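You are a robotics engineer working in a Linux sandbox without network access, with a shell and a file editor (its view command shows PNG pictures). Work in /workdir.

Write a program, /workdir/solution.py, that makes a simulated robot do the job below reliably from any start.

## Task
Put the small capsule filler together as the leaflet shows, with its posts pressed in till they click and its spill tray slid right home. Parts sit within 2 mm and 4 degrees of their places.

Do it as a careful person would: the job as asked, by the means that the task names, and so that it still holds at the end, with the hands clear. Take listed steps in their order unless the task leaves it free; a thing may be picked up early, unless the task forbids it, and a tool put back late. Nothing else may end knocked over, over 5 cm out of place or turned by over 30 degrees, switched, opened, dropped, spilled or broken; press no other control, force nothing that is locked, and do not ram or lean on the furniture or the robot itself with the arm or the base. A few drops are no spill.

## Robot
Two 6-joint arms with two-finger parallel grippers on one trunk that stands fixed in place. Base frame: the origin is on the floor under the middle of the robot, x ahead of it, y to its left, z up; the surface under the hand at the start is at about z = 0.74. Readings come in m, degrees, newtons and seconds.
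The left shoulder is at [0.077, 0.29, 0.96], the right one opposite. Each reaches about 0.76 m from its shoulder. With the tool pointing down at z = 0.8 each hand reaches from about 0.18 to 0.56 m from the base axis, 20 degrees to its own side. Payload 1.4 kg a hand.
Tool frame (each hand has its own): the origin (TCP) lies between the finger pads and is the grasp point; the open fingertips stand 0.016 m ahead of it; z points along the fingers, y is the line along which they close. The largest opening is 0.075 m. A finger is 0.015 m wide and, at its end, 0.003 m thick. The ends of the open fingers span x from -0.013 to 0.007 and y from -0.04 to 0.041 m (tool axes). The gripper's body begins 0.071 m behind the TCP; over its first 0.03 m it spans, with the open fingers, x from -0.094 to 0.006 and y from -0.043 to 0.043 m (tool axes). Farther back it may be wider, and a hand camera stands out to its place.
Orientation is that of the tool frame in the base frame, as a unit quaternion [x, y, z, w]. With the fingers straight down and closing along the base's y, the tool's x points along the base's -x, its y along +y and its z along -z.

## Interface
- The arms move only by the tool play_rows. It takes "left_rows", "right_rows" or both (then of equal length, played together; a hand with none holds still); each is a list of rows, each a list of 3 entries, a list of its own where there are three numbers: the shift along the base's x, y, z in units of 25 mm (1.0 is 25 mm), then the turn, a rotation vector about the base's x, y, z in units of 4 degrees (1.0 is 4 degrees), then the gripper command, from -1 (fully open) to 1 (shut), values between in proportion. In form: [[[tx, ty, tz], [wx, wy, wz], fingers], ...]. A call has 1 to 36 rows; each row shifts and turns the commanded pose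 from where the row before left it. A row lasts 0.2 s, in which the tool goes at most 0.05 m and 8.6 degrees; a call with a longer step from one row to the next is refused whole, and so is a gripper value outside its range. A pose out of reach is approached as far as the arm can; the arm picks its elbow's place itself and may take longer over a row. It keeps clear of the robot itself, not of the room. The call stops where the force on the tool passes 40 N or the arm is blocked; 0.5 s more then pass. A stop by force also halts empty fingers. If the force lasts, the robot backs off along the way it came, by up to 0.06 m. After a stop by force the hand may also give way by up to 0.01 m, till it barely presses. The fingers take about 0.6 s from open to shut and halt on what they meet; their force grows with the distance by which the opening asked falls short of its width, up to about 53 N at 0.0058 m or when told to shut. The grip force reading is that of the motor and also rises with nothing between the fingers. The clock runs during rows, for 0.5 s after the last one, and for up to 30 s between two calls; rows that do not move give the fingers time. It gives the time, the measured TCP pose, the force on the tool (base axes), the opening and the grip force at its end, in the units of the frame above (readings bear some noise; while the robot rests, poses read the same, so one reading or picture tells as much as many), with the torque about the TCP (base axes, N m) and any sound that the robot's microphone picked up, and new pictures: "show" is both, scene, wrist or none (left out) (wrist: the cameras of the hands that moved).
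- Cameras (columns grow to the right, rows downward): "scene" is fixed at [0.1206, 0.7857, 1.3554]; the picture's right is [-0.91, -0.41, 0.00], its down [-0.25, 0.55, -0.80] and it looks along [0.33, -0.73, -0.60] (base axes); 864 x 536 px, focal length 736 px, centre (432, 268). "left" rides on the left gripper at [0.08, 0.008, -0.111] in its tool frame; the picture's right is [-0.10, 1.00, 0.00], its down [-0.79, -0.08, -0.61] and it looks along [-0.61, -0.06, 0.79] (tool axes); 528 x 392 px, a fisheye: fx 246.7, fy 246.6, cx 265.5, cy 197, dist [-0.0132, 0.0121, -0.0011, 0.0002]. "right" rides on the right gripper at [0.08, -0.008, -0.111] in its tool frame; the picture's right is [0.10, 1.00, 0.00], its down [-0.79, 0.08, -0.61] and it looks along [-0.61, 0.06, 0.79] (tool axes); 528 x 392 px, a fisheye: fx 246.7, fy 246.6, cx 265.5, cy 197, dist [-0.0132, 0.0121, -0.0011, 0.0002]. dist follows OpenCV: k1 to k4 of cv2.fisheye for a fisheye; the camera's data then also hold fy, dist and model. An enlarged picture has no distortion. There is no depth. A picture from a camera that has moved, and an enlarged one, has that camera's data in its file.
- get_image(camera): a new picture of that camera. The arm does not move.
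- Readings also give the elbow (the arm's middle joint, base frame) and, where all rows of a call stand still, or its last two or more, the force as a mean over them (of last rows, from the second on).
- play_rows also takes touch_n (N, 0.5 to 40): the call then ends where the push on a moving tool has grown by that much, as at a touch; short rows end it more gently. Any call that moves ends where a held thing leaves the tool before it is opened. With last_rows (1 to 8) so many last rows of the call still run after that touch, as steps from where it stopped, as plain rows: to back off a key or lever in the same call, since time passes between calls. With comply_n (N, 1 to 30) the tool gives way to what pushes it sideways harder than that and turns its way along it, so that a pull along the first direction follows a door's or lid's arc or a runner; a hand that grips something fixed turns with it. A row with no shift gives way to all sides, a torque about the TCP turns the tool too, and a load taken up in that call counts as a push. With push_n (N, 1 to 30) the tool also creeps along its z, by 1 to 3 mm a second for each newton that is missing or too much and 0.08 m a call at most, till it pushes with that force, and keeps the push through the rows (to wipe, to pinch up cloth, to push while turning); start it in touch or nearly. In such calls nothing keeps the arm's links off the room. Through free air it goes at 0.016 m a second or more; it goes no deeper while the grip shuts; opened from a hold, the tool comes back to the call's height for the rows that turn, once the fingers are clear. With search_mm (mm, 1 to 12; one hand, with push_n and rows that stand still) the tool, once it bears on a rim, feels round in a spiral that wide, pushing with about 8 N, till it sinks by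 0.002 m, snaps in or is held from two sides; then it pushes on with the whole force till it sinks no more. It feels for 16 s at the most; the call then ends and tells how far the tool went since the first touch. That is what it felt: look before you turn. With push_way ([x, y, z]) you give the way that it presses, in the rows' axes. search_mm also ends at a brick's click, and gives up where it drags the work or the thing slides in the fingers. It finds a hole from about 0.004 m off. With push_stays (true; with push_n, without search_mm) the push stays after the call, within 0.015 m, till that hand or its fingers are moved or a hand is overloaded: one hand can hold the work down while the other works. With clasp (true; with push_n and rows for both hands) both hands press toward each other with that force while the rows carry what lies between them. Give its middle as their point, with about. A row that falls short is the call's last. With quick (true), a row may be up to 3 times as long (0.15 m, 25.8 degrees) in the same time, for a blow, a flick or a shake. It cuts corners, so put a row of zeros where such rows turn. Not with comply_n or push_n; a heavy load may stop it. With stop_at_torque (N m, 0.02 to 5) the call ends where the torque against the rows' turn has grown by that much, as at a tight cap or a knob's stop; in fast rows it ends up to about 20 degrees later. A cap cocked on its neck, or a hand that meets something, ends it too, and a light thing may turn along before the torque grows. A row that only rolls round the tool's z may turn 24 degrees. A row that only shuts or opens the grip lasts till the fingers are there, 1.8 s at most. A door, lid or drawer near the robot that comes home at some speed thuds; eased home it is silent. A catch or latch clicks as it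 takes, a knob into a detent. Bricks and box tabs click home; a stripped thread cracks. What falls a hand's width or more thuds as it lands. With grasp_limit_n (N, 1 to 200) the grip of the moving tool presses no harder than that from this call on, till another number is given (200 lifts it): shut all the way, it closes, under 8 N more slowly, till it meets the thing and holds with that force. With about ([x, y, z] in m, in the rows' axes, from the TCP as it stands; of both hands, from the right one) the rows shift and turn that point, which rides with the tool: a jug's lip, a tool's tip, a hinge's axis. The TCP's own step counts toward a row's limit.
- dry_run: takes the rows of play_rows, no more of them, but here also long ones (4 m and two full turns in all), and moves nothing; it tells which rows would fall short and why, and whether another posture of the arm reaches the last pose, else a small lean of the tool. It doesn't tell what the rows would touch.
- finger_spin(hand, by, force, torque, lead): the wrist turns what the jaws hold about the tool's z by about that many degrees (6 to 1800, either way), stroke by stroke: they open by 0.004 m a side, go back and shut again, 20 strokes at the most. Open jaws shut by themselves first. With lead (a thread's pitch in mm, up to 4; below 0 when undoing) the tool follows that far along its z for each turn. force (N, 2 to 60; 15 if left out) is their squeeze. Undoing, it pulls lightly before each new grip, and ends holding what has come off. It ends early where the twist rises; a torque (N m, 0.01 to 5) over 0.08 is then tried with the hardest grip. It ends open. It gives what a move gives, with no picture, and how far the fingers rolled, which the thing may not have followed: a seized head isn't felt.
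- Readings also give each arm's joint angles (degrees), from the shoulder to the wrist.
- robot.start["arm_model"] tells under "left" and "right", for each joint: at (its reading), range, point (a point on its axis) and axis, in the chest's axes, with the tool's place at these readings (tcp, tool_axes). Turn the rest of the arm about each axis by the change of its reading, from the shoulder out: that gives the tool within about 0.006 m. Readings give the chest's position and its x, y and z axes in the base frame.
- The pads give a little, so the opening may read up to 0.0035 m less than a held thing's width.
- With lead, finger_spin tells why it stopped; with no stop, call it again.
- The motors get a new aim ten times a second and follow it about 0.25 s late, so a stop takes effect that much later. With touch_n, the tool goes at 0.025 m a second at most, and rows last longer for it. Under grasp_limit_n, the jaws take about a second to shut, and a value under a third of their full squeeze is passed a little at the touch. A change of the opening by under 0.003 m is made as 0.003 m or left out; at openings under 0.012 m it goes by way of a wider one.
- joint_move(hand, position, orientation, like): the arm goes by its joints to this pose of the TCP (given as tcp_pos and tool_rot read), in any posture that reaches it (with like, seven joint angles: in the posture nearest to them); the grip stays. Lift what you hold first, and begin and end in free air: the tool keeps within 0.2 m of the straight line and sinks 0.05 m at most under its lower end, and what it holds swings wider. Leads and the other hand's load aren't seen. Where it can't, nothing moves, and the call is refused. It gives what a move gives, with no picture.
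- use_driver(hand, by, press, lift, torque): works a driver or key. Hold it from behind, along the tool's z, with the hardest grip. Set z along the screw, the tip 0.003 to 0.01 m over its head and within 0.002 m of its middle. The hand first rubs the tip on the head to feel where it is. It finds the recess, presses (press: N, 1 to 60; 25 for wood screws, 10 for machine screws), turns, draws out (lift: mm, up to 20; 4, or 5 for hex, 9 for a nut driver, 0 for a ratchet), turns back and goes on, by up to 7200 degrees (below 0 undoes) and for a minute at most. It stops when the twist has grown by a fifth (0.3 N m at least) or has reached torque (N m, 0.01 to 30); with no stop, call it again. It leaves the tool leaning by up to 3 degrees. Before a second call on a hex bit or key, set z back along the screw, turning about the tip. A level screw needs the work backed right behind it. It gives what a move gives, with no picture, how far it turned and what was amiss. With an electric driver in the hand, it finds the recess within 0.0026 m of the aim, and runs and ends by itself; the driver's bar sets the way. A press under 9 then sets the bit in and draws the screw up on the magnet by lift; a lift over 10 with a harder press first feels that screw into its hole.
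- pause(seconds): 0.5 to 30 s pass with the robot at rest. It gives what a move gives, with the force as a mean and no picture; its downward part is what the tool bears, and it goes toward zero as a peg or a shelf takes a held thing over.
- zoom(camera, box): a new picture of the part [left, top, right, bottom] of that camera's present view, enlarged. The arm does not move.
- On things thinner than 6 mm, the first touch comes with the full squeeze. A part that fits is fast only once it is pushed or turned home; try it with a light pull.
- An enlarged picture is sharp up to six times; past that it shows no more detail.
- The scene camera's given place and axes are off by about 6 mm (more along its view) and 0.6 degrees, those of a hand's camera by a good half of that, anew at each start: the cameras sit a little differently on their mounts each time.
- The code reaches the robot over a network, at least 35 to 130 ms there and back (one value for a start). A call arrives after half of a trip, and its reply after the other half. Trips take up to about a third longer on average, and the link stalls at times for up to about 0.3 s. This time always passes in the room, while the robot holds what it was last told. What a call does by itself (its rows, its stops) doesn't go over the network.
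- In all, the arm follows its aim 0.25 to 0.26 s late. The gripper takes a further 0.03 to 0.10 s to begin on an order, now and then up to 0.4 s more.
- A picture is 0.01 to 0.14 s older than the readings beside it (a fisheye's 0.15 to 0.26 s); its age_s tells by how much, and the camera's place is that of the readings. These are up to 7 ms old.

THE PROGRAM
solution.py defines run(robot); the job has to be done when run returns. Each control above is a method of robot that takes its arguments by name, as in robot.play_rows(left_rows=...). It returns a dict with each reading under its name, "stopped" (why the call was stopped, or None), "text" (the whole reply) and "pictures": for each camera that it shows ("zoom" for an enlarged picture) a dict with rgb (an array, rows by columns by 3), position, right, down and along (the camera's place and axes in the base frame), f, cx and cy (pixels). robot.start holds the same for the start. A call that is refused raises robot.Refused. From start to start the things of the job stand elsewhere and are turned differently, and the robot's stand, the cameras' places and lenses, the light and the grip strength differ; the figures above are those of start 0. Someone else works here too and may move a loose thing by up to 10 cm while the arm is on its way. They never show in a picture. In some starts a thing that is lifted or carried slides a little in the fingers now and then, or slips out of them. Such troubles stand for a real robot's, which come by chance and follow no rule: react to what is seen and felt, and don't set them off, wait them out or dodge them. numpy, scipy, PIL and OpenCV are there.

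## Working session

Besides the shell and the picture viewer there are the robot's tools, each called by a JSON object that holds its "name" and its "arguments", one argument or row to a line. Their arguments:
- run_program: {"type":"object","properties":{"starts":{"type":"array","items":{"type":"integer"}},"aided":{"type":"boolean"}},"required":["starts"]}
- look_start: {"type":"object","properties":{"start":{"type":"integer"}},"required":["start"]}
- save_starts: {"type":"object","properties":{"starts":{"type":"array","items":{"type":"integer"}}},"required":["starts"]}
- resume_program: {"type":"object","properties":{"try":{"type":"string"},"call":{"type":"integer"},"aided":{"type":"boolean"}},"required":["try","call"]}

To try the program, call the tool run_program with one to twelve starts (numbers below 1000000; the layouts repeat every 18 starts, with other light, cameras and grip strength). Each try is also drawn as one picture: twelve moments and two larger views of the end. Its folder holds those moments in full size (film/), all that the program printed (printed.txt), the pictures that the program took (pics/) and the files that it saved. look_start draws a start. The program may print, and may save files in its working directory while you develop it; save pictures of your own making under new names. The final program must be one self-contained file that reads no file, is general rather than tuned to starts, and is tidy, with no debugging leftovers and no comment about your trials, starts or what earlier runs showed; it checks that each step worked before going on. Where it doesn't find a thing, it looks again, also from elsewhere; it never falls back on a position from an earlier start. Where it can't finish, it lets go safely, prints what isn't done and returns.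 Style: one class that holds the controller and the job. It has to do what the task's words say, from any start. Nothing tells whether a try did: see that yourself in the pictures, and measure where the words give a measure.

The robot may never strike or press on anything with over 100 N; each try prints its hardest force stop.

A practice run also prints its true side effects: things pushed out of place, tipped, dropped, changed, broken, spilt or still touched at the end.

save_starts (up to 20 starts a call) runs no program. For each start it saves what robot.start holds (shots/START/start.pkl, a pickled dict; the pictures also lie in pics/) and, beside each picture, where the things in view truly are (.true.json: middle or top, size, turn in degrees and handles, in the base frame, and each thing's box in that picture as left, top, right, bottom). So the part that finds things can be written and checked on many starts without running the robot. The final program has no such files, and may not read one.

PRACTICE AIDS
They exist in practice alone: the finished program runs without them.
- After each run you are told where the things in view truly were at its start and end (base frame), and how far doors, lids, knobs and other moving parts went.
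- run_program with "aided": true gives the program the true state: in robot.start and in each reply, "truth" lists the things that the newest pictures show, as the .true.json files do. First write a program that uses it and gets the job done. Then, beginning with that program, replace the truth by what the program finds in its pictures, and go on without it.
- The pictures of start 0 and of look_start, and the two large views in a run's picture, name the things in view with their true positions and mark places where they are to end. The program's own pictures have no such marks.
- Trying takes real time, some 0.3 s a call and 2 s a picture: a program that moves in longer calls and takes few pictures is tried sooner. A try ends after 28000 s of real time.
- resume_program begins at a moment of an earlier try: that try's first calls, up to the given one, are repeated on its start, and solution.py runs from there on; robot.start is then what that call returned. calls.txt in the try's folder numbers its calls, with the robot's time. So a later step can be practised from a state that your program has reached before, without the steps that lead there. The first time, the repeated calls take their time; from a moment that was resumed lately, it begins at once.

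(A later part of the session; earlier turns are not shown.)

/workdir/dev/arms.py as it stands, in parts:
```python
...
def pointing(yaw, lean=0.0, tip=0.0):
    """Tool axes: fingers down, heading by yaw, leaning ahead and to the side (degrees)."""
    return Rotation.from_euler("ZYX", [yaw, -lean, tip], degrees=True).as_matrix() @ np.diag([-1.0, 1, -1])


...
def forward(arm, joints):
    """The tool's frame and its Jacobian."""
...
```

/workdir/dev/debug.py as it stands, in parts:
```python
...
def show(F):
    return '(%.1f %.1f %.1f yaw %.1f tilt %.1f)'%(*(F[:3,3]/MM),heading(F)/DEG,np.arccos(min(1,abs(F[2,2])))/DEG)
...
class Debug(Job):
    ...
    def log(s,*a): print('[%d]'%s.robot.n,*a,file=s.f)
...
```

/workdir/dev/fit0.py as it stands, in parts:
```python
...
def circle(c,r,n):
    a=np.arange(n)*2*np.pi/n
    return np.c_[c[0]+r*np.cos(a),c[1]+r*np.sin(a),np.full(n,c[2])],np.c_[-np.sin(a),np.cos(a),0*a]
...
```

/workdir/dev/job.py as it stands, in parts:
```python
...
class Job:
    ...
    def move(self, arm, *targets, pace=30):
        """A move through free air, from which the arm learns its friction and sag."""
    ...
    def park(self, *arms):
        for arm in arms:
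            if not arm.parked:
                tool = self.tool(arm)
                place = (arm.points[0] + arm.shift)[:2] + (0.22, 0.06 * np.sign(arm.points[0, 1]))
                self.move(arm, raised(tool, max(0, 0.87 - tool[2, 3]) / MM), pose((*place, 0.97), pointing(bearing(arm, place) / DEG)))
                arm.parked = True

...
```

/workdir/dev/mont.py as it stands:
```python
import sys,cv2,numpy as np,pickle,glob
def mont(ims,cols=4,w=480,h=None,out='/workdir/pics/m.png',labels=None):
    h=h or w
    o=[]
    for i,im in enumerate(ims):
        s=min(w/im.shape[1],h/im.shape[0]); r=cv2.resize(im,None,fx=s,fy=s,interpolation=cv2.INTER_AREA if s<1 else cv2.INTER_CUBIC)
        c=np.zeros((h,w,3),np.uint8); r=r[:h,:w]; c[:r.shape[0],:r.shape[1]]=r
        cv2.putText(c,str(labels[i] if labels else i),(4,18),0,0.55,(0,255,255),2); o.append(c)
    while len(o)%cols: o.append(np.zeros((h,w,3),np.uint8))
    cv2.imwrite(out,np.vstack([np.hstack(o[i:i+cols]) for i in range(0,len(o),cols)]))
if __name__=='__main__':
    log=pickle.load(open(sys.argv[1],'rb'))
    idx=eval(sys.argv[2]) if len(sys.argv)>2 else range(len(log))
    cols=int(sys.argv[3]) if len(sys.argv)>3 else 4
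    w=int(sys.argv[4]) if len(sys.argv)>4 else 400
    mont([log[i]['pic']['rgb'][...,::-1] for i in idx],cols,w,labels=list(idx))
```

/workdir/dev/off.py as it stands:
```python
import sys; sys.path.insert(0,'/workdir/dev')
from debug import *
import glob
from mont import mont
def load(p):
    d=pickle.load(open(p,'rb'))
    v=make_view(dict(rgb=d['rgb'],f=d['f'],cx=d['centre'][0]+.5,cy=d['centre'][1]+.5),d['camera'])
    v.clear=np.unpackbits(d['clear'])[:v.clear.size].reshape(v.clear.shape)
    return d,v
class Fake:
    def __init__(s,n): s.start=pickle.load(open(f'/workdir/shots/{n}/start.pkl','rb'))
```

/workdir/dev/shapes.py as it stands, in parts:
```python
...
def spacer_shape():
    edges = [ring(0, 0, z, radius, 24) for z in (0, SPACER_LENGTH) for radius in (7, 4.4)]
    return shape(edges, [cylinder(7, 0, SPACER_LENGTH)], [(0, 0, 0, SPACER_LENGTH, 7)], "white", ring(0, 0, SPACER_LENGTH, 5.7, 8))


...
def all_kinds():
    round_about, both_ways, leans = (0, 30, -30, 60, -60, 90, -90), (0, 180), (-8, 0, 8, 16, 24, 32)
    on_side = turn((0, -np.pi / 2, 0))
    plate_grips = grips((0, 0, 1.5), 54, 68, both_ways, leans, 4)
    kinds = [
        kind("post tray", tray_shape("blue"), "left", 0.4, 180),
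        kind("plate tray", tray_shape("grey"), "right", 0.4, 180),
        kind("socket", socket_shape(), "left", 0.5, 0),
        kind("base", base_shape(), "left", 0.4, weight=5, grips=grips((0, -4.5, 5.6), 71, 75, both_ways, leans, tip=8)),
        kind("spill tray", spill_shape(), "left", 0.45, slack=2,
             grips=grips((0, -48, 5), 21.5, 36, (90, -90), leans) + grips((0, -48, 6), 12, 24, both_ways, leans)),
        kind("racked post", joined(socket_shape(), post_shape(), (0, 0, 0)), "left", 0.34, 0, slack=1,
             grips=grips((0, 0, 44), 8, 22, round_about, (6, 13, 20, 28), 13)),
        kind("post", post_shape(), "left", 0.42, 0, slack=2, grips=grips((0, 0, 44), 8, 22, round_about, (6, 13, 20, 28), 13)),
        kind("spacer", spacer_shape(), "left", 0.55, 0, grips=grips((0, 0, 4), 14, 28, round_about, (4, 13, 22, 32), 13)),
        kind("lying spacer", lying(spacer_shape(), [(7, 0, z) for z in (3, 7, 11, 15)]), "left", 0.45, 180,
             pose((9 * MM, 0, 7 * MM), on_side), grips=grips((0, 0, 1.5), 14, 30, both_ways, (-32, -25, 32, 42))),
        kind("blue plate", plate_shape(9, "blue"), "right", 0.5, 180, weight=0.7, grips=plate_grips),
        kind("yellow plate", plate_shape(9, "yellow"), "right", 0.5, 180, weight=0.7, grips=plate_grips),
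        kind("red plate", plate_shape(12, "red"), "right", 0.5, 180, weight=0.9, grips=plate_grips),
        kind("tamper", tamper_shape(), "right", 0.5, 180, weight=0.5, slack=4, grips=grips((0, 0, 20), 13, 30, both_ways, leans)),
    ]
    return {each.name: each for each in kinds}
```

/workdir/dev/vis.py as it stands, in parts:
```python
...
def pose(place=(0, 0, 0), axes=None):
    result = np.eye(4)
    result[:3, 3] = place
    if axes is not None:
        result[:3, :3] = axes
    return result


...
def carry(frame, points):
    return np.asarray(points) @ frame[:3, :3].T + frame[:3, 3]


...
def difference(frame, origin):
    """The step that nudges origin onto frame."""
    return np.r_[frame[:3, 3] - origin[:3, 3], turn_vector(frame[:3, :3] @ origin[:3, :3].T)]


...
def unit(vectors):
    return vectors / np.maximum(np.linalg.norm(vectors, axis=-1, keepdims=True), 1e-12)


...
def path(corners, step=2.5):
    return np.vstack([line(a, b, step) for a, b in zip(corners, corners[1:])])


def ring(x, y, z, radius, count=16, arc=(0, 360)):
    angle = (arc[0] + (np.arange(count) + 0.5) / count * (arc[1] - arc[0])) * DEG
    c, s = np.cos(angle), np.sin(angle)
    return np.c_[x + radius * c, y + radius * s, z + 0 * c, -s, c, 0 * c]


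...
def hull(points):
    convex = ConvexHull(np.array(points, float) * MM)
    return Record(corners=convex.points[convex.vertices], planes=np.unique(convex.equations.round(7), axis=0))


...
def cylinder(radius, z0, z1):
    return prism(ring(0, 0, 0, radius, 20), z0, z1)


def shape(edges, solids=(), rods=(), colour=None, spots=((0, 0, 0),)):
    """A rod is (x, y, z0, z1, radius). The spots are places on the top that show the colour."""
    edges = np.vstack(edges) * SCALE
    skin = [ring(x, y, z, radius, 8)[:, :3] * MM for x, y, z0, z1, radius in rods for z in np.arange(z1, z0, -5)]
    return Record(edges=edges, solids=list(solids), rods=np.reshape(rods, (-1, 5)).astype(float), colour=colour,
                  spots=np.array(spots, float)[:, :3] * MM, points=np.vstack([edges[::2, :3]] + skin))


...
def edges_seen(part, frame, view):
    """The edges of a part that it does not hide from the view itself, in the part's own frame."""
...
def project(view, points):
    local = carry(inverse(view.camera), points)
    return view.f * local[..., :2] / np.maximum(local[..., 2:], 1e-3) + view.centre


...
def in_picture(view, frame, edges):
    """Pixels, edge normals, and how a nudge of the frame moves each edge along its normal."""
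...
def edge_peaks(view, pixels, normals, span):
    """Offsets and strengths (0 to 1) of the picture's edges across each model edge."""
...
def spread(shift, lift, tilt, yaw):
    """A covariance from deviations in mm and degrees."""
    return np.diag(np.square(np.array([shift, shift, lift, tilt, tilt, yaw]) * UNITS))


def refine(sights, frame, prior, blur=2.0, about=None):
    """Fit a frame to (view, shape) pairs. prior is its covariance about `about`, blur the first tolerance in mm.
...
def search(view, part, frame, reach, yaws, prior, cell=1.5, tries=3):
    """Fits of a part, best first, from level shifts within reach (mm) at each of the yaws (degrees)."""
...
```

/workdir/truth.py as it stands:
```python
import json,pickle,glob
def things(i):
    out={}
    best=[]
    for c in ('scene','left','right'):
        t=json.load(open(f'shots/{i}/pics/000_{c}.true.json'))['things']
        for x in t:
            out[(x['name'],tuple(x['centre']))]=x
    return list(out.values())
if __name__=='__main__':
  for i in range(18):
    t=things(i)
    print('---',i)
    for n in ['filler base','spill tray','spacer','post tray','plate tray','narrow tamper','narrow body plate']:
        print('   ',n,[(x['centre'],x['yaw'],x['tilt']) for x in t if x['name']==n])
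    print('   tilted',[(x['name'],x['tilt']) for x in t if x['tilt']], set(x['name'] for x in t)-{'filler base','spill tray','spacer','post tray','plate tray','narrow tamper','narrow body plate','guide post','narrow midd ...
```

View /workdir/pics/m.png

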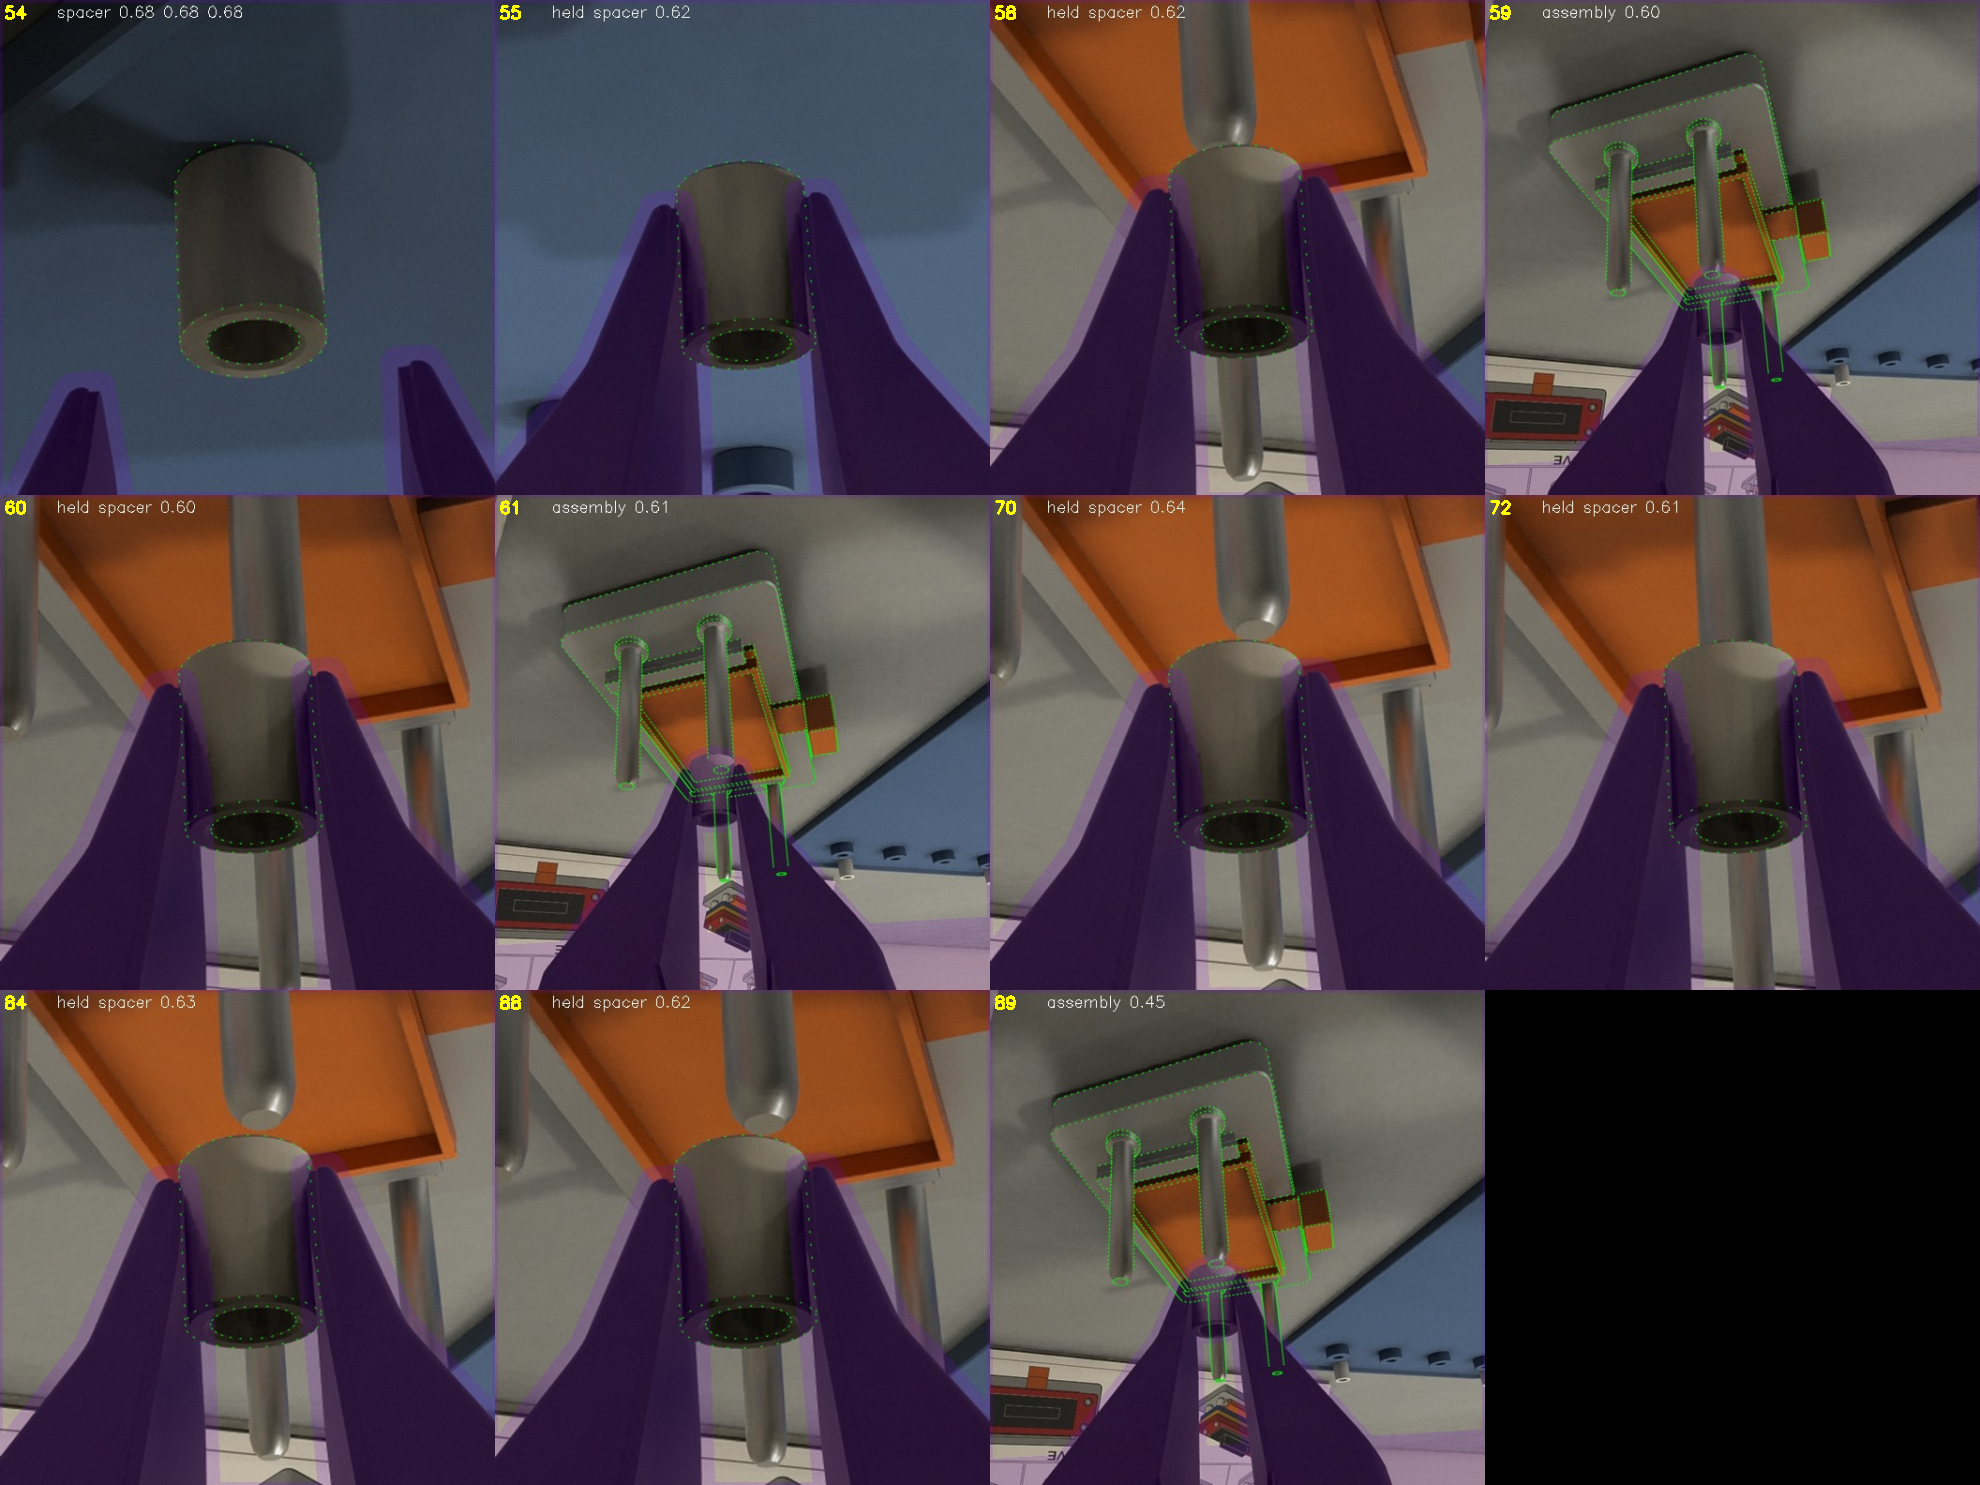

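```bash
cd /workdir/dev && cat > t4.py <<'E'
from off import *
R='/workdir/runs/018_start0/dbg/%03d.pkl'
def sp(r,L,ri,ch=0):
    edges = [ring(0, 0, z, radius, 48) for z in (0, L) for radius in (r-ch, ri)]
    return shape(edges, [cylinder(r-ch, 0, L)], [(0, 0, ch, L-ch, r)], "white")
for k in (54,58,60,70,72,84):
    d,v=load(R%k); F=d['frame']; los=unit(F[:3,3]-v.camera[:3,3])
    print(k,'dist %.1f elev %.1f f %.0f'%(np.linalg.norm(F[:3,3]-v.camera[:3,3])/MM,np.arcsin(-los[2])/DEG,v.f))
    v.clear[3:-3,3:-3]=1 if k!=0 else 0
    # residuals by edge family at the fitted pose, with a free fit first
    S=sp(7,18,4.4); G=F
    for _ in range(3): fit=refine([(v,S)],G,spread(20,20,3,3),0.7); G=fit.frame
    print('   free fit along los %.2f score %.2f'%((G[:3,3]-F[:3,3])@los/MM,fit.score), show(G))
    e=edges_seen(S,G,v); p,n,J=in_picture(v,G,e); pl,st=edge_peaks(v,p,n,6); i=st.argmax(1); off=pl[np.arange(len(i)),i]; w=st.max(1)
    rad=unit(e[:,:3]*[1,1,0])@G[:3,:3].T; dr=(J[:,:3]*rad).sum(1)*MM; dz=J[:,:3]@G[:3,2]*MM
    r=np.hypot(e[:,0],e[:,1])/MM; z=e[:,2]/MM; vert=np.abs(e[:,5])>.5
    for name,m in (('sides',vert),('bottom',~vert&(z<1)&(r>6)),('top out',~vert&(z>17)&(r>6)),('top in',~vert&(z>17)&(r<6))):
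        m=m&(w>.3)
        if m.sum()>3:
            x=np.linalg.lstsq(np.c_[dr[m],dz[m]],off[m],rcond=1e-2)[0]; print('     ',name,m.sum(),'dr %.3f dz %.3f'%tuple(x))
E
python3 t4.py; python3 - <<'E'
import sys; sys.path.insert(0,'/workdir'); import os; os.chdir('/workdir')
from truth import things
seen=set()
for t in things(0):
    if t['name'] not in seen: print(t); seen.add(t['name'])
E
```

```text
54 dist 157.6 elev 34.3 f 1636
   free fit along los 0.13 score 0.69 (351.5 154.5 742.3 yaw -0.3 tilt 1.2)
      sides 24 dr 0.031 dz 0.000
      bottom 26 dr 0.029 dz 0.435
      top out 48 dr 0.068 dz -0.010
      top in 48 dr -0.055 dz -0.009
58 dist 148.8 elev 28.3 f 1466
   free fit along los 0.13 score 0.52 (294.1 -32.1 815.9 yaw -55.2 tilt 0.5)
      sides 24 dr -0.188 dz -0.000
      bottom 27 dr 0.235 dz 0.176
      top out 44 dr -0.233 dz 0.079
      top in 48 dr 0.140 dz 0.267
60 dist 148.9 elev 29.5 f 1466
   free fit along los 0.23 score 0.49 (296.5 -35.6 811.6 yaw -55.1 tilt 1.1)
      sides 24 dr -0.232 dz 0.000
      bottom 27 dr 0.250 dz 0.240
      top out 43 dr -0.144 dz 0.013
      top in 48 dr 0.116 dz 0.282
70 dist 148.8 elev 28.8 f 1466
   free fit along los 0.04 score 0.52 (295.4 -35.4 818.1 yaw -55.2 tilt 0.4)
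      sides 24 dr -0.006 dz 0.000
      bottom 27 dr 0.262 dz 0.266
      top out 45 dr -0.247 dz 0.091
      top in 48 dr 0.107 dz 0.246
72 dist 149.0 elev 30.0 f 1466
   free fit along los 0.30 score 0.50 (295.5 -33.5 811.4 yaw -55.2 tilt 1.5)
      sides 24 dr -0.327 dz 0.000
      bottom 26 dr 0.111 dz 0.094
      top out 43 dr -0.091 dz 0.030
      top in 48 dr 0.112 dz 0.275
84 dist 149.0 elev 28.6 f 1466
   free fit along los 0.09 score 0.50 (295.5 -35.1 818.5 yaw -55.4 tilt 0.7)
      sides 24 dr -0.187 dz 0.000
      bottom 27 dr 0.250 dz 0.102
      top out 44 dr -0.131 dz -0.026
      top in 48 dr 0.097 dz 0.233
{'name': 'filler base', 'centre': [0.363, 0.0, 0.751], 'size': [0.152, 0.08, 0.022], 'yaw': 171.0, 'tilt': 0, 'foot_top_z': [0.74, 0.762], 'box': [275, 104, 356, 197]}
{'name': 'spill tray', 'centre': [0.31, 0.252, 0.753], 'size': [0.1, 0.082, 0.018], 'yaw': -77.0, 'tilt': 0, 'foot_top_z': [0.744, 0.762], 'box': [413, 127, 464, 175]}
{'name': 'spacer', 'centre': [0.505, 0.239, 0.753], 'size': [0.014, 0.014, 0.018], 'yaw': -165.0, 'tilt': 0, 'foot_top_z': [0.744, 0.762]}
{'name': 'narrow body plate', 'centre': [0.366, -0.209, 0.748], 'size': [0.146, 0.054, 0.009], 'yaw': -93.0, 'tilt': 0, 'foot_top_z': [0.744, 0.753], 'box': [141, 116, 231, 165]}
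{'name': 'narrow middle plate', 'centre': [0.448, -0.214, 0.748], 'size': [0.146, 0.054, 0.009], 'yaw': -93.0, 'tilt': 0, 'foot_top_z': [0.744, 0.753], 'box': [146, 161, 226, 201]}
{'name': 'narrow capping plate', 'centre': [0.285, -0.205, 0.75], 'size': [0.146, 0.054, 0.012], 'yaw': -93.0, 'tilt': 0, 'foot_top_z': [0.744, 0.756], 'box': [136, 65, 238, 125]}
{'name': 'narrow tamper', 'centre': [0.359, -0.333, 0.761], 'size': [0.098, 0.038, 0.034], 'yaw': -3.0, 'tilt': 0, 'foot_top_z': [0.744, 0.778], 'box': [102, 105, 136, 163]}
{'name': 'guide post', 'centre': [0.436, 0.367, 0.777], 'size': [0.012, 0.012, 0.067], 'yaw': -77.0, 'tilt': 0, 'foot_top_z': [0.744, 0.811], 'box': [449, 208, 466, 229]}
{'name': 'post tray', 'centre': [0.372, 0.266, 0.747], 'size': [0.27, 0.28, 0.014], 'yaw': -77.0, 'tilt': 0, 'foot_top_z': [0.74, 0.754], 'box': [364, 92, 501, 233]}
{'name': 'plate tray', 'centre': [0.364, -0.245, 0.744], 'size': [0.27, 0.28, 0.008], 'yaw': -93.0, 'tilt': 0, 'foot_top_z': [0.74, 0.748], 'box': [78, 33, 258, 213]}
```

```bash
cd /workdir/dev && cat > t5.py <<'E'
from off import *
R='/workdir/runs/018_start0/dbg/%03d.pkl'
ims=[]
for k in (54,84):
    d,v=load(R%k); F=d['frame']; c=project(v,carry(F,(0,0,.009))).astype(int)
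    x0,y0=c-[100,140]; im=v.rgb[y0:y0+280,x0:x0+200,::-1]; im=cv2.resize(((im/255.)**.7*300).clip(0,255).astype(np.uint8),None,fx=4,fy=4,interpolation=cv2.INTER_CUBIC)
    v.clear[:]=1
    e=edges_seen(spacer_shape(),F,v); p,n,_=in_picture(v,F,e)
    for a in (p-[x0,y0]+.5)*4-.5: cv2.circle(im,tuple(a.round().astype(int).tolist()),2,(0,255,0),-1)
    ims.append(im)
cv2.imwrite('/workdir/pics/m.png',np.hstack(ims))
E
python3 t5.py
```

```text
(no output)
```

View /workdir/pics/m.png

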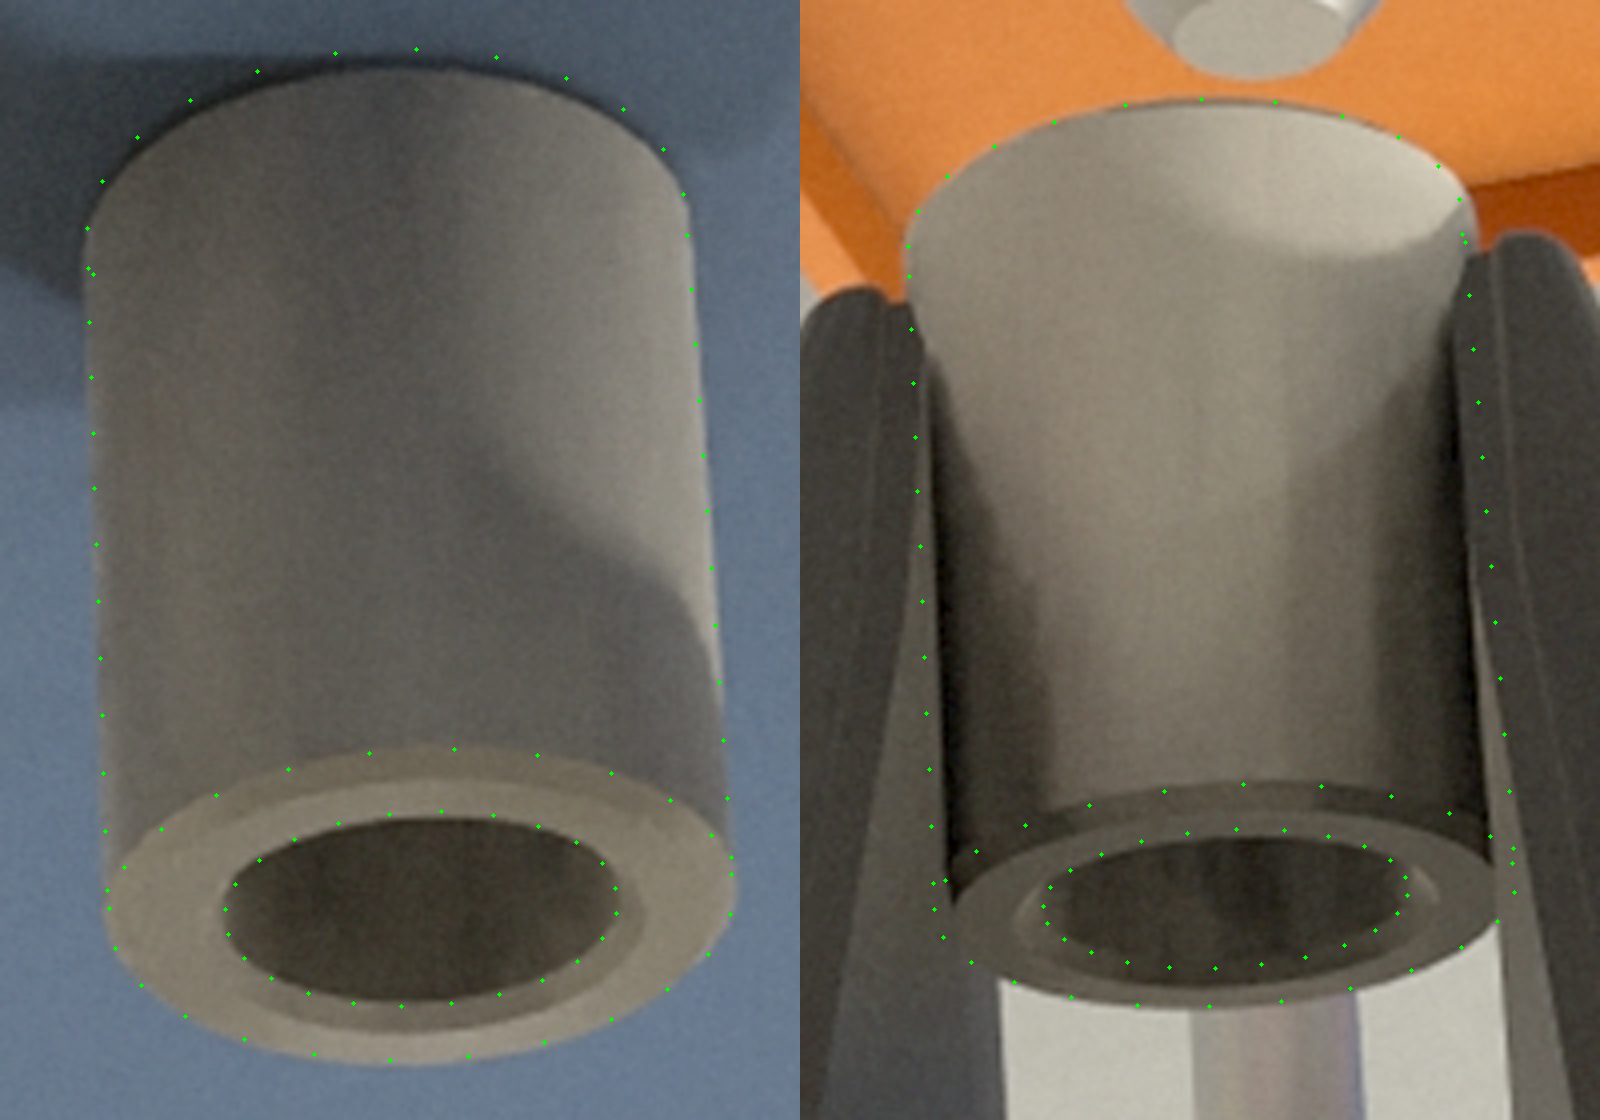

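```bash
cd /workdir/dev && cat > t4.py <<'E'
from off import *
R='/workdir/runs/018_start0/dbg/%03d.pkl'
def sp(c,rings):
    edges = [ring(0, 0, z, radius, 24) for z,radius in rings]
    H=hull(np.vstack([ring(0,0,z,r,24)[:,:3] for z,r in((0,7-c),(c,7),(18-c,7),(18,7-c))]))
    return shape(edges, [H], [(0, 0, c, 18-c, 7)], "white")
M={'old':spacer_shape()}
for c in (.4,.5,.6):
  M['c%.1f'%c]=sp(c,[(0,7-c),(18-c,7),(18,7-c),(18,4.4+c)])
  M['d%.1f'%c]=sp(c,[(0,7-c),(c,7),(18-c,7),(18,7-c),(18,4.4+c)])
for n,S in M.items():
  o=[]
  for k in (54,60,66,72,76,80,86):
    d,v=load(R%k); F=d['frame']; los=unit(F[:3,3]-v.camera[:3,3]); G=F
    for b in (2,1,.7,.7): fit=refine([(v,S)],G,spread(3,3,1,1),b); G=fit.frame
    o.append('%.1f/%.1f/%.2f'%((G[:3,3]-F[:3,3])@los/MM,(G[2,3]-F[2,3])/MM,fit.score))
  print(n,*o)
K=all_kinds(); d,v=load(R%54); S=K['red plate'].shape; print(len(S.edges),len(edges_seen(S,d['frame'],v)))
E
python3 t4.py
```

```text
old 0.0/0.0/0.68 0.0/-0.0/0.60 0.1/-0.0/0.61 0.2/-0.1/0.61 0.0/-0.0/0.61 -0.0/0.0/0.61 0.0/-0.0/0.62
c0.4 -1.7/1.1/0.64 -3.7/1.6/0.71 -3.8/1.6/0.70 -3.8/1.7/0.72 -3.8/1.7/0.72 -3.9/1.7/0.72 -3.8/1.7/0.70
d0.4 -1.8/1.1/0.66 -4.0/1.7/0.72 -4.0/1.7/0.71 -4.0/1.8/0.73 -4.1/1.8/0.73 -4.1/1.8/0.73 -4.0/1.8/0.71
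c0.5 -2.0/1.2/0.67 -4.2/1.8/0.76 -4.2/1.8/0.75 -4.2/1.9/0.76 -4.2/1.8/0.76 -4.3/1.9/0.75 -4.2/1.8/0.74
d0.5 -2.2/1.3/0.69 -4.5/1.9/0.76 -4.5/1.9/0.75 -4.5/2.0/0.77 -4.6/2.0/0.76 -4.6/2.0/0.75 -4.6/1.9/0.75
c0.6 -2.4/1.4/0.64 -4.6/2.0/0.75 -4.6/1.9/0.74 -4.6/2.0/0.75 -4.6/2.0/0.74 -4.7/2.0/0.74 -4.6/2.0/0.75
d0.6 -2.6/1.5/0.66 -5.0/2.1/0.75 -5.0/2.1/0.74 -5.0/2.2/0.75 -5.1/2.2/0.74 -5.1/2.2/0.74 -5.1/2.1/0.75
564 214
```

```bash
cd /workdir && cat > solution.py <<'E'
import sys; sys.path.insert(0,'/workdir/dev')
from debug import *
@guard
def run(robot):
    s=Debug.load(robot,'018_start0/posts')
    s.log(s.left.shift,s.right.shift, s.left.points[0])
    for arm,sg in ((s.left,1),(s.right,-1)):
        s.park(*s.arms)
        s.move(arm,pose((0.36,sg*0.1,0.9),pointing(-sg*30)))
        now=forward(arm,arm.aim)[0]
        for y,z,h,l in [(-0.04,.8,35,32),(-0.04,.8,35,0),(-0.04,.8,0,32),(-0.04,.8,0,0),(-0.04,.8,-45,13),(-0.04,.8,-90,13),(-0.04,.8,-135,13),(-0.04,.87,35,32),(0.05,.8,35,32),(0.12,.8,35,32),(0.12,.8,0,13),(-0.1,.8,0,13),(-0.1,.8,-45,13),(0.05,.77,-45,32)]:
            T=pose((0.4,sg*y,z),pointing(sg*h,l)); d=difference(T,now)
            rows=[[(d[:3]/.025).tolist(),(d[3:]/4/DEG).tolist(),0]]+[[[-.4,0,0],[0,0,0],0]]*30
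            r=robot.dry_run(**{arm.side+'_rows':rows})
            s.log(arm.side,y,z,h,l,r['text'][:330].replace('\n',' | '))
E
```

```text
(no output)
```

{"name": "resume_program", "arguments": {
  "try": "018_start0",
  "call": 312,
  "aided": true
}}

```text
start 0: the program ran to its end; ended at 550 s after 32 calls; force stops 0; side effects: none; picture: runs/019_start0/film.png
truly, at the start (base frame, m): filler base middle [0.363, 0.0, 0.751], turned 171.0 degrees; spill tray middle [0.31, 0.252, 0.753], turned -77.0 degrees; spacer middle [0.505, 0.239, 0.753], turned -165.0 degrees; spacer middle [0.457, 0.407, 0.753], turned -67.0 degrees; spacer middle [0.362, 0.369, 0.753], turned 67.0 degrees; spacer middle [0.352, 0.151, 0.753], turned -156.0 degrees; narrow body plate middle [0.366, -0.209, 0.748], turned -93.0 degrees; narrow middle plate middle [0.448, -0.214, 0.748], turned -93.0 degrees; narrow capping plate middle [0.285, -0.205, 0.75], turned -93.0 degrees; narrow tamper middle [0.359, -0.333, 0.761], turned -3.0 degrees; guide post middle [0.436, 0.367, 0.777], turned -77.0 degrees; guide post middle [0.448, 0.313, 0.777], turned -77.0 degrees; guide post middle [0.461, 0.258, 0.777], turned -77.0 degrees; guide post middle [0.473, 0.203, 0.777], turned -77.0 degrees; post tray middle [0.372, 0.266, 0.747], turned -77.0 degrees; plate tray middle [0.364, -0.245, 0.744], turned -93.0 degrees
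truly, at the end (base frame, m): filler base middle [0.35, -0.002, 0.751], turned -133.0 degrees; spill tray middle [0.341, 0.007, 0.765], turned -133.0 degrees; spacer middle [0.505, 0.239, 0.753], turned -165.0 degrees; spacer middle [0.457, 0.407, 0.753], turned -67.0 degrees; spacer middle [0.362, 0.369, 0.753], turned 67.0 degrees; spacer middle [0.352, 0.151, 0.753], turned -156.0 degrees; narrow body plate middle [0.366, -0.209, 0.748], turned -93.0 degrees; narrow middle plate middle [0.448, -0.214, 0.748], turned -93.0 degrees; narrow capping plate middle [0.285, -0.205, 0.75], turned -93.0 degrees; narrow tamper middle [0.359, -0.333, 0.761], turned -3.0 degrees; guide post middle [0.404, 0.032, 0.78], turned -123.0 degrees; guide post middle [0.319, -0.058, 0.78], turned -131.0 degrees; guide post middle [0.381, 0.054, 0.78], turned -109.0 degrees; guide post middle [0.296, -0.036, 0.78], turned -119.0 degrees; plate tray middle [0.364, -0.245, 0.744], turned -93.0 degrees; post tray middle [0.372, 0.266, 0.747], turned -77.0 degrees
```

```bash
cd /workdir && cut -c1-260 runs/019_start0/log.txt
```

```text
[312] [-0.01  0.01  0.  ] [0.01 0.   0.  ] [0.06 0.3  0.92]
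[314] left -0.04 0.8 35 32 left hand would fall short: row 13, 14, 15, 16, 17, 18, 19, 20, 21, 22, 23, 24, 25, 26, 27, 28, 29, 30, 31 (row 13: the arm would meet the robot's body; short by 0.008 m and 0.0 degrees; no clear posture reaches the last pose from he
[314] left -0.04 0.8 35 0 left hand would fall short: row 24, 25, 26, 27, 28, 29, 30, 31 (row 24: the arm would meet the robot's body; short by 0.009 m and 0.0 degrees; no clear posture reaches the last pose from here)
[314] left -0.04 0.8 0 32 left hand would fall short: row 11, 12, 13, 14, 15, 16, 17, 18, 19, 20, 21, 22, 23, 24, 25, 26, 27, 28, 29, 30, 31 (row 11: the arm would meet the robot's body; short by 0.007 m and 0.0 degrees; no clear posture reaches the last pose 
[314] left -0.04 0.8 0 0 left hand would fall short: row 26, 27, 28, 29, 30, 31 (row 26: the arm would meet the robot's body; short by 0.011 m and 0.0 degrees; no clear posture reaches the last pose from here)
[314] left -0.04 0.8 -45 13 left hand would fall short: row 23, 24, 25, 26, 27, 28, 29, 30, 31 (row 23: the arm would meet the robot's body; short by 0.012 m and 0.0 degrees; no clear posture reaches the last pose from here)
[314] left -0.04 0.8 -90 13 left hand would fall short: row 23, 24, 25, 26, 27, 28, 29, 30, 31 (row 23: the arm would meet the robot's body; short by 0.01 m and 0.0 degrees; no clear posture reaches the last pose from here)
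[314] left -0.04 0.8 -135 13 left hand would fall short: row 20, 21, 22, 23, 24, 25, 26, 27, 28, 29, 30, 31 (row 20: the arm would meet the robot's body; short by 0.008 m and 0.0 degrees; no clear posture reaches the last pose from here)
[314] left -0.04 0.87 35 32 left hand would fall short: row 26, 27, 28, 29, 30, 31 (row 26: the arm would meet the robot's body; short by 0.013 m and 0.0 degrees; no clear posture reaches the last pose from here)
[314] left 0.05 0.8 35 32 left hand would fall short: row 13, 14, 15, 16, 17, 18, 19, 20, 21, 22, 23, 24, 25, 26, 27, 28, 29, 30, 31 (row 13: the arm would meet the robot's body; short by 0.008 m and 0.0 degrees; no clear posture reaches the last pose from her
[314] left 0.12 0.8 35 32 left hand would fall short: row 13, 14, 15, 16, 17, 18, 19, 20, 21, 22, 23, 24, 25, 26, 27, 28, 29, 30, 31 (row 13: the arm would meet the robot's body; short by 0.008 m and 0.0 degrees; no clear posture reaches the last pose from her
[314] left 0.12 0.8 0 13 left hand would fall short: row 24, 25, 26, 27, 28, 29, 30, 31 (row 24: the arm would meet the robot's body; short by 0.005 m and 0.0 degrees; no clear posture reaches the last pose from here)
[314] left -0.1 0.8 0 13 left hand would fall short: row 1, 24, 25, 26, 27, 28, 29, 30, 31 (row 1: the arm can't take that pose from this posture; short by 0.008 m and 1.0 degrees; no clear posture reaches the last pose from here)
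[314] left -0.1 0.8 -45 13 left hand would fall short: row 23, 24, 25, 26, 27, 28, 29, 30, 31 (row 23: the arm would meet the robot's body; short by 0.014 m and 0.0 degrees; no clear posture reaches the last pose from here)
[314] left 0.05 0.77 -45 32 left hand would fall short: row 16, 17, 18, 19, 20, 21, 22, 23, 24, 25, 26, 27, 28, 29, 30, 31 (row 16: the arm would meet the robot's body; short by 0.011 m and 0.0 degrees; no clear posture reaches the last pose from here)
[316] right -0.04 0.8 35 32 right hand would fall short: row 11, 12, 13, 14, 15, 16, 17, 18, 19, 20, 21, 22, 23, 24, 25, 26, 27, 28, 29, 30, 31 (row 11: the arm would meet the robot's body; short by 0.007 m and 0.0 degrees; no clear posture reaches the last po
[316] right -0.04 0.8 35 0 right hand would fall short: row 21, 22, 23, 24, 25, 26, 27, 28, 29, 30, 31 (row 21: the arm would meet the robot's body; short by 0.012 m and 0.0 degrees; no clear posture reaches the last pose from here)
[316] right -0.04 0.8 0 32 right hand would fall short: row 9, 10, 11, 12, 13, 14, 15, 16, 17, 18, 19, 20, 21, 22, 23, 24, 25, 26, 27, 28, 29, 30, 31 (row 9: the arm would meet the robot's body; short by 0.004 m and 0.0 degrees; no clear posture reaches the la
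[316] right -0.04 0.8 0 0 right hand would fall short: row 24, 25, 26, 27, 28, 29, 30, 31 (row 24: the arm would meet the robot's body; short by 0.01 m and 0.0 degrees; no clear posture reaches the last pose from here)
[316] right -0.04 0.8 -45 13 right hand would fall short: row 19, 20, 21, 22, 23, 24, 25, 26, 27, 28, 29, 30, 31 (row 19: the arm would meet the robot's body; short by 0.01 m and 0.0 degrees; no clear posture reaches the last pose from here)
[316] right -0.04 0.8 -90 13 right hand would fall short: row 18, 19, 20, 21, 22, 23, 24, 25, 26, 27, 28, 29, 30, 31 (row 18: the arm would meet the robot's body; short by 0.005 m and 0.0 degrees; no clear posture reaches the last pose from here)
[316] right -0.04 0.8 -135 13 right hand would fall short: row 16, 17, 18, 19, 20, 21, 22, 23, 24, 25, 26, 27, 28, 29, 30, 31 (row 16: the arm would meet the robot's body; short by 0.007 m and 0.0 degrees; no clear posture reaches the last pose from here)
[316] right -0.04 0.87 35 32 right hand would fall short: row 22, 23, 24, 25, 26, 27, 28, 29, 30, 31 (row 22: the arm would meet the robot's body; short by 0.007 m and 0.0 degrees; no clear posture reaches the last pose from here)
[316] right 0.05 0.8 35 32 right hand would fall short: row 11, 12, 13, 14, 15, 16, 17, 18, 19, 20, 21, 22, 23, 24, 25, 26, 27, 28, 29, 30, 31 (row 11: the arm would meet the robot's body; short by 0.008 m and 0.0 degrees; no clear posture reaches the last pos
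[316] right 0.12 0.8 35 32 right hand would fall short: row 11, 12, 13, 14, 15, 16, 17, 18, 19, 20, 21, 22, 23, 24, 25, 26, 27, 28, 29, 30, 31 (row 11: the arm would meet the robot's body; short by 0.008 m and 0.0 degrees; no clear posture reaches the last pos
[316] right 0.12 0.8 0 13 right hand would fall short: row 23, 24, 25, 26, 27, 28, 29, 30, 31 (row 23: the arm would meet the robot's body; short by 0.012 m and 0.0 degrees; no clear posture reaches the last pose from here)
[316] right -0.1 0.8 0 13 right hand would fall short: row 23, 24, 25, 26, 27, 28, 29, 30, 31 (row 23: the arm would meet the robot's body; short by 0.014 m and 0.0 degrees; no clear posture reaches the last pose from here)
[316] right -0.1 0.8 -45 13 right hand would fall short: row 19, 20, 21, 22, 23, 24, 25, 26, 27, 28, 29, 30, 31 (row 19: the arm would meet the robot's body; short by 0.011 m and 0.0 degrees; no clear posture reaches the last pose from here)
[316] right 0.05 0.77 -45 32 right hand would fall short: row 14, 15, 16, 17, 18, 19, 20, 21, 22, 23, 24, 25, 26, 27, 28, 29, 30, 31 (row 14: the arm would meet the robot's body; short by 0.011 m and 0.0 degrees; no clear posture reaches the last pose from her
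```

```bash
cd /workdir && cat > solution.py <<'E'
import sys,re; sys.path.insert(0,'/workdir/dev')
from debug import *
@guard
def run(robot):
    s=Debug.load(robot,'018_start0/posts')
    arm=s.left
    s.move(arm,pose((0.36,0.1,0.9),pointing(-30)))
    now=pose(-arm.shift)@forward(arm,arm.aim)[0]
    C=[(0.05,z,0,32) for z in (.75,.78,.81,.825,.84,.855)]+[(0.05,z,0,13) for z in (.75,.77,.79)]+[(0.05,z,0,0) for z in (.75,.77)]+[(0.05,z,0,-10) for z in (.75,)]+[(0.05,z,0,50) for z in (.77,)]
    C+=[(y,.755,h,13) for y in (0.05,0.17) for h in (-45,-90,-135,45,90)]+[(y,.755,h,l) for y in (0.29,.4) for h,l in ((0,0),(0,13),(60,13),(90,13),(-90,13))]
    for y,z,h,l in C:
        T=pose((0.4,y,z),pointing(h,l)); d=difference(T,now)
        rows=[[(d[:3]/.025).tolist(),(d[3:]/4/DEG).tolist(),0]]+[[[-.4,0,0],[0,0,0],0]]*30
        t=robot.dry_run(left_rows=rows)['text']
        m=re.search(r'\(row (\d+): (.*?); short by ([\d.]+)',t)
        if not m: s.log(y,z,h,l,'free'); continue
        T[0,3]=.4-(int(m[1])-1)*.01+float(m[3])
        s.log(y,z,h,l,'x %.0f'%(T[0,3]/MM),'cam',(carry(T,(.088,.008,-.122))/MM).round(),'body',(carry(T,(-.06,0,-.08))/MM).round(),m[2][-22:])
E
```

```text
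(no output)
```

{"name": "resume_program", "arguments": {
  "try": "018_start0",
  "call": 312,
  "aided": true
}}

```text
start 0: the program ran to its end; ended at 536 s after 34 calls; force stops 0; side effects: none; picture: runs/020_start0/film.png
truly, at the start (base frame, m): filler base middle [0.363, 0.0, 0.751], turned 171.0 degrees; spill tray middle [0.31, 0.252, 0.753], turned -77.0 degrees; spacer middle [0.505, 0.239, 0.753], turned -165.0 degrees; spacer middle [0.457, 0.407, 0.753], turned -67.0 degrees; spacer middle [0.362, 0.369, 0.753], turned 67.0 degrees; spacer middle [0.352, 0.151, 0.753], turned -156.0 degrees; narrow body plate middle [0.366, -0.209, 0.748], turned -93.0 degrees; narrow middle plate middle [0.448, -0.214, 0.748], turned -93.0 degrees; narrow capping plate middle [0.285, -0.205, 0.75], turned -93.0 degrees; narrow tamper middle [0.359, -0.333, 0.761], turned -3.0 degrees; guide post middle [0.436, 0.367, 0.777], turned -77.0 degrees; guide post middle [0.448, 0.313, 0.777], turned -77.0 degrees; guide post middle [0.461, 0.258, 0.777], turned -77.0 degrees; guide post middle [0.473, 0.203, 0.777], turned -77.0 degrees; post tray middle [0.372, 0.266, 0.747], turned -77.0 degrees; plate tray middle [0.364, -0.245, 0.744], turned -93.0 degrees
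truly, at the end (base frame, m): filler base middle [0.35, -0.002, 0.751], turned -133.0 degrees; spill tray middle [0.341, 0.007, 0.765], turned -133.0 degrees; spacer middle [0.505, 0.239, 0.753], turned -165.0 degrees; spacer middle [0.457, 0.407, 0.753], turned -67.0 degrees; spacer middle [0.362, 0.369, 0.753], turned 67.0 degrees; spacer middle [0.352, 0.151, 0.753], turned -156.0 degrees; narrow body plate middle [0.366, -0.209, 0.748], turned -93.0 degrees; narrow middle plate middle [0.448, -0.214, 0.748], turned -93.0 degrees; narrow capping plate middle [0.285, -0.205, 0.75], turned -93.0 degrees; narrow tamper middle [0.359, -0.333, 0.761], turned -3.0 degrees; guide post middle [0.404, 0.032, 0.78], turned -123.0 degrees; guide post middle [0.319, -0.058, 0.78], turned -131.0 degrees; guide post middle [0.381, 0.054, 0.78], turned -109.0 degrees; guide post middle [0.296, -0.036, 0.78], turned -119.0 degrees; post tray middle [0.372, 0.266, 0.747], turned -77.0 degrees; plate tray middle [0.364, -0.245, 0.744], turned -93.0 degrees
```

```bash
cd /workdir && cut -c6-200 runs/020_start0/log.txt
```

```text
 0.05 0.75 0 32 x 314 cam [175.  58. 807.] body [322.  50. 850.]  meet the robot's body
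 0.05 0.78 0 32 x 314 cam [175.  58. 837.] body [322.  50. 880.]  meet the robot's body
 0.05 0.81 0 32 x 305 cam [166.  58. 867.] body [313.  50. 910.]  meet the robot's body
 0.05 0.825 0 32 x 190 cam [ 51.  58. 882.] body [198.  50. 925.]  meet the robot's body
 0.05 0.84 0 32 x 180 cam [ 41.  58. 897.] body [188.  50. 940.]  meet the robot's body
 0.05 0.855 0 32 x 171 cam [ 32.  58. 912.] body [179.  50. 955.]  meet the robot's body
 0.05 0.75 0 13 x 291 cam [178.  58. 849.] body [331.  50. 841.]  meet the robot's body
 0.05 0.77 0 13 x 277 cam [164.  58. 869.] body [317.  50. 861.]  meet the robot's body
 0.05 0.79 0 13 x 184 cam [ 71.  58. 889.] body [224.  50. 881.]  meet the robot's body
 0.05 0.75 0 0 x 250 cam [162.  58. 872.] body [310.  50. 830.]  meet the robot's body
 0.05 0.77 0 0 x 168 cam [ 80.  58. 892.] body [228.  50. 850.]  meet the robot's body
 0.05 0.75 0 -10 x 161 cam [ 96.  58. 885.] body [234.  50. 818.]  meet the robot's body
 0.05 0.77 0 50 x 321 cam [171.  58. 781.] body [298.  50. 867.]  meet the robot's body
 0.05 0.755 -45 13 x 251 cam [177. 136. 854.] body [280.  21. 846.]  meet the robot's body
 0.05 0.755 -90 13 x 206 cam [214. 163. 854.] body [206.  10. 846.]  meet the robot's body
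 0.05 0.755 -135 13 x 241 cam [327. 124. 854.] body [212.  21. 846.]  meet the robot's body
 0.05 0.755 45 13 x 265 cam [179. -24. 854.] body [294.  79. 846.]  meet the robot's body
 0.05 0.755 90 13 x 410 cam [402. -63. 854.] body [410.  90. 846.] (1 is at the shoulder)
 0.17 0.755 -45 13 x 251 cam [177. 256. 854.] body [280. 141. 846.]  meet the robot's body
 0.17 0.755 -90 13 x 206 cam [214. 283. 854.] body [206. 130. 846.]  meet the robot's body
 0.17 0.755 -135 13 x 241 cam [327. 244. 854.] body [212. 141. 846.]  meet the robot's body
 0.17 0.755 45 13 x 265 cam [179.  96. 854.] body [294. 199. 846.]  meet the robot's body
 0.17 0.755 90 13 x 297 cam [289.  57. 854.] body [297. 210. 846.] (1 is at the shoulder)
 0.29 0.755 0 0 x 201 cam [113. 298. 877.] body [261. 290. 835.]  meet the robot's body
 0.29 0.755 0 13 x 290 cam [177. 298. 854.] body [330. 290. 846.]  meet the robot's body
 0.29 0.755 60 13 x 243 cam [179. 196. 854.] body [263. 325. 846.]  meet the robot's body
 0.29 0.755 90 13 x 205 cam [197. 177. 854.] body [205. 330. 846.]  meet the robot's body
 0.29 0.755 -90 13 x 206 cam [214. 403. 854.] body [206. 250. 846.]  meet the robot's body
 0.4 0.755 0 0 x 178 cam [ 90. 408. 877.] body [238. 400. 835.]  meet the robot's body
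 0.4 0.755 0 13 x 290 cam [177. 408. 854.] body [330. 400. 846.]  meet the robot's body
 0.4 0.755 60 13 x 243 cam [179. 306. 854.] body [263. 435. 846.]  meet the robot's body
 0.4 0.755 90 13 x 205 cam [197. 287. 854.] body [205. 440. 846.]  meet the robot's body
 0.4 0.755 -90 13 x 231 cam [239. 513. 854.] body [231. 360. 846.] (1 is at the shoulder)
```

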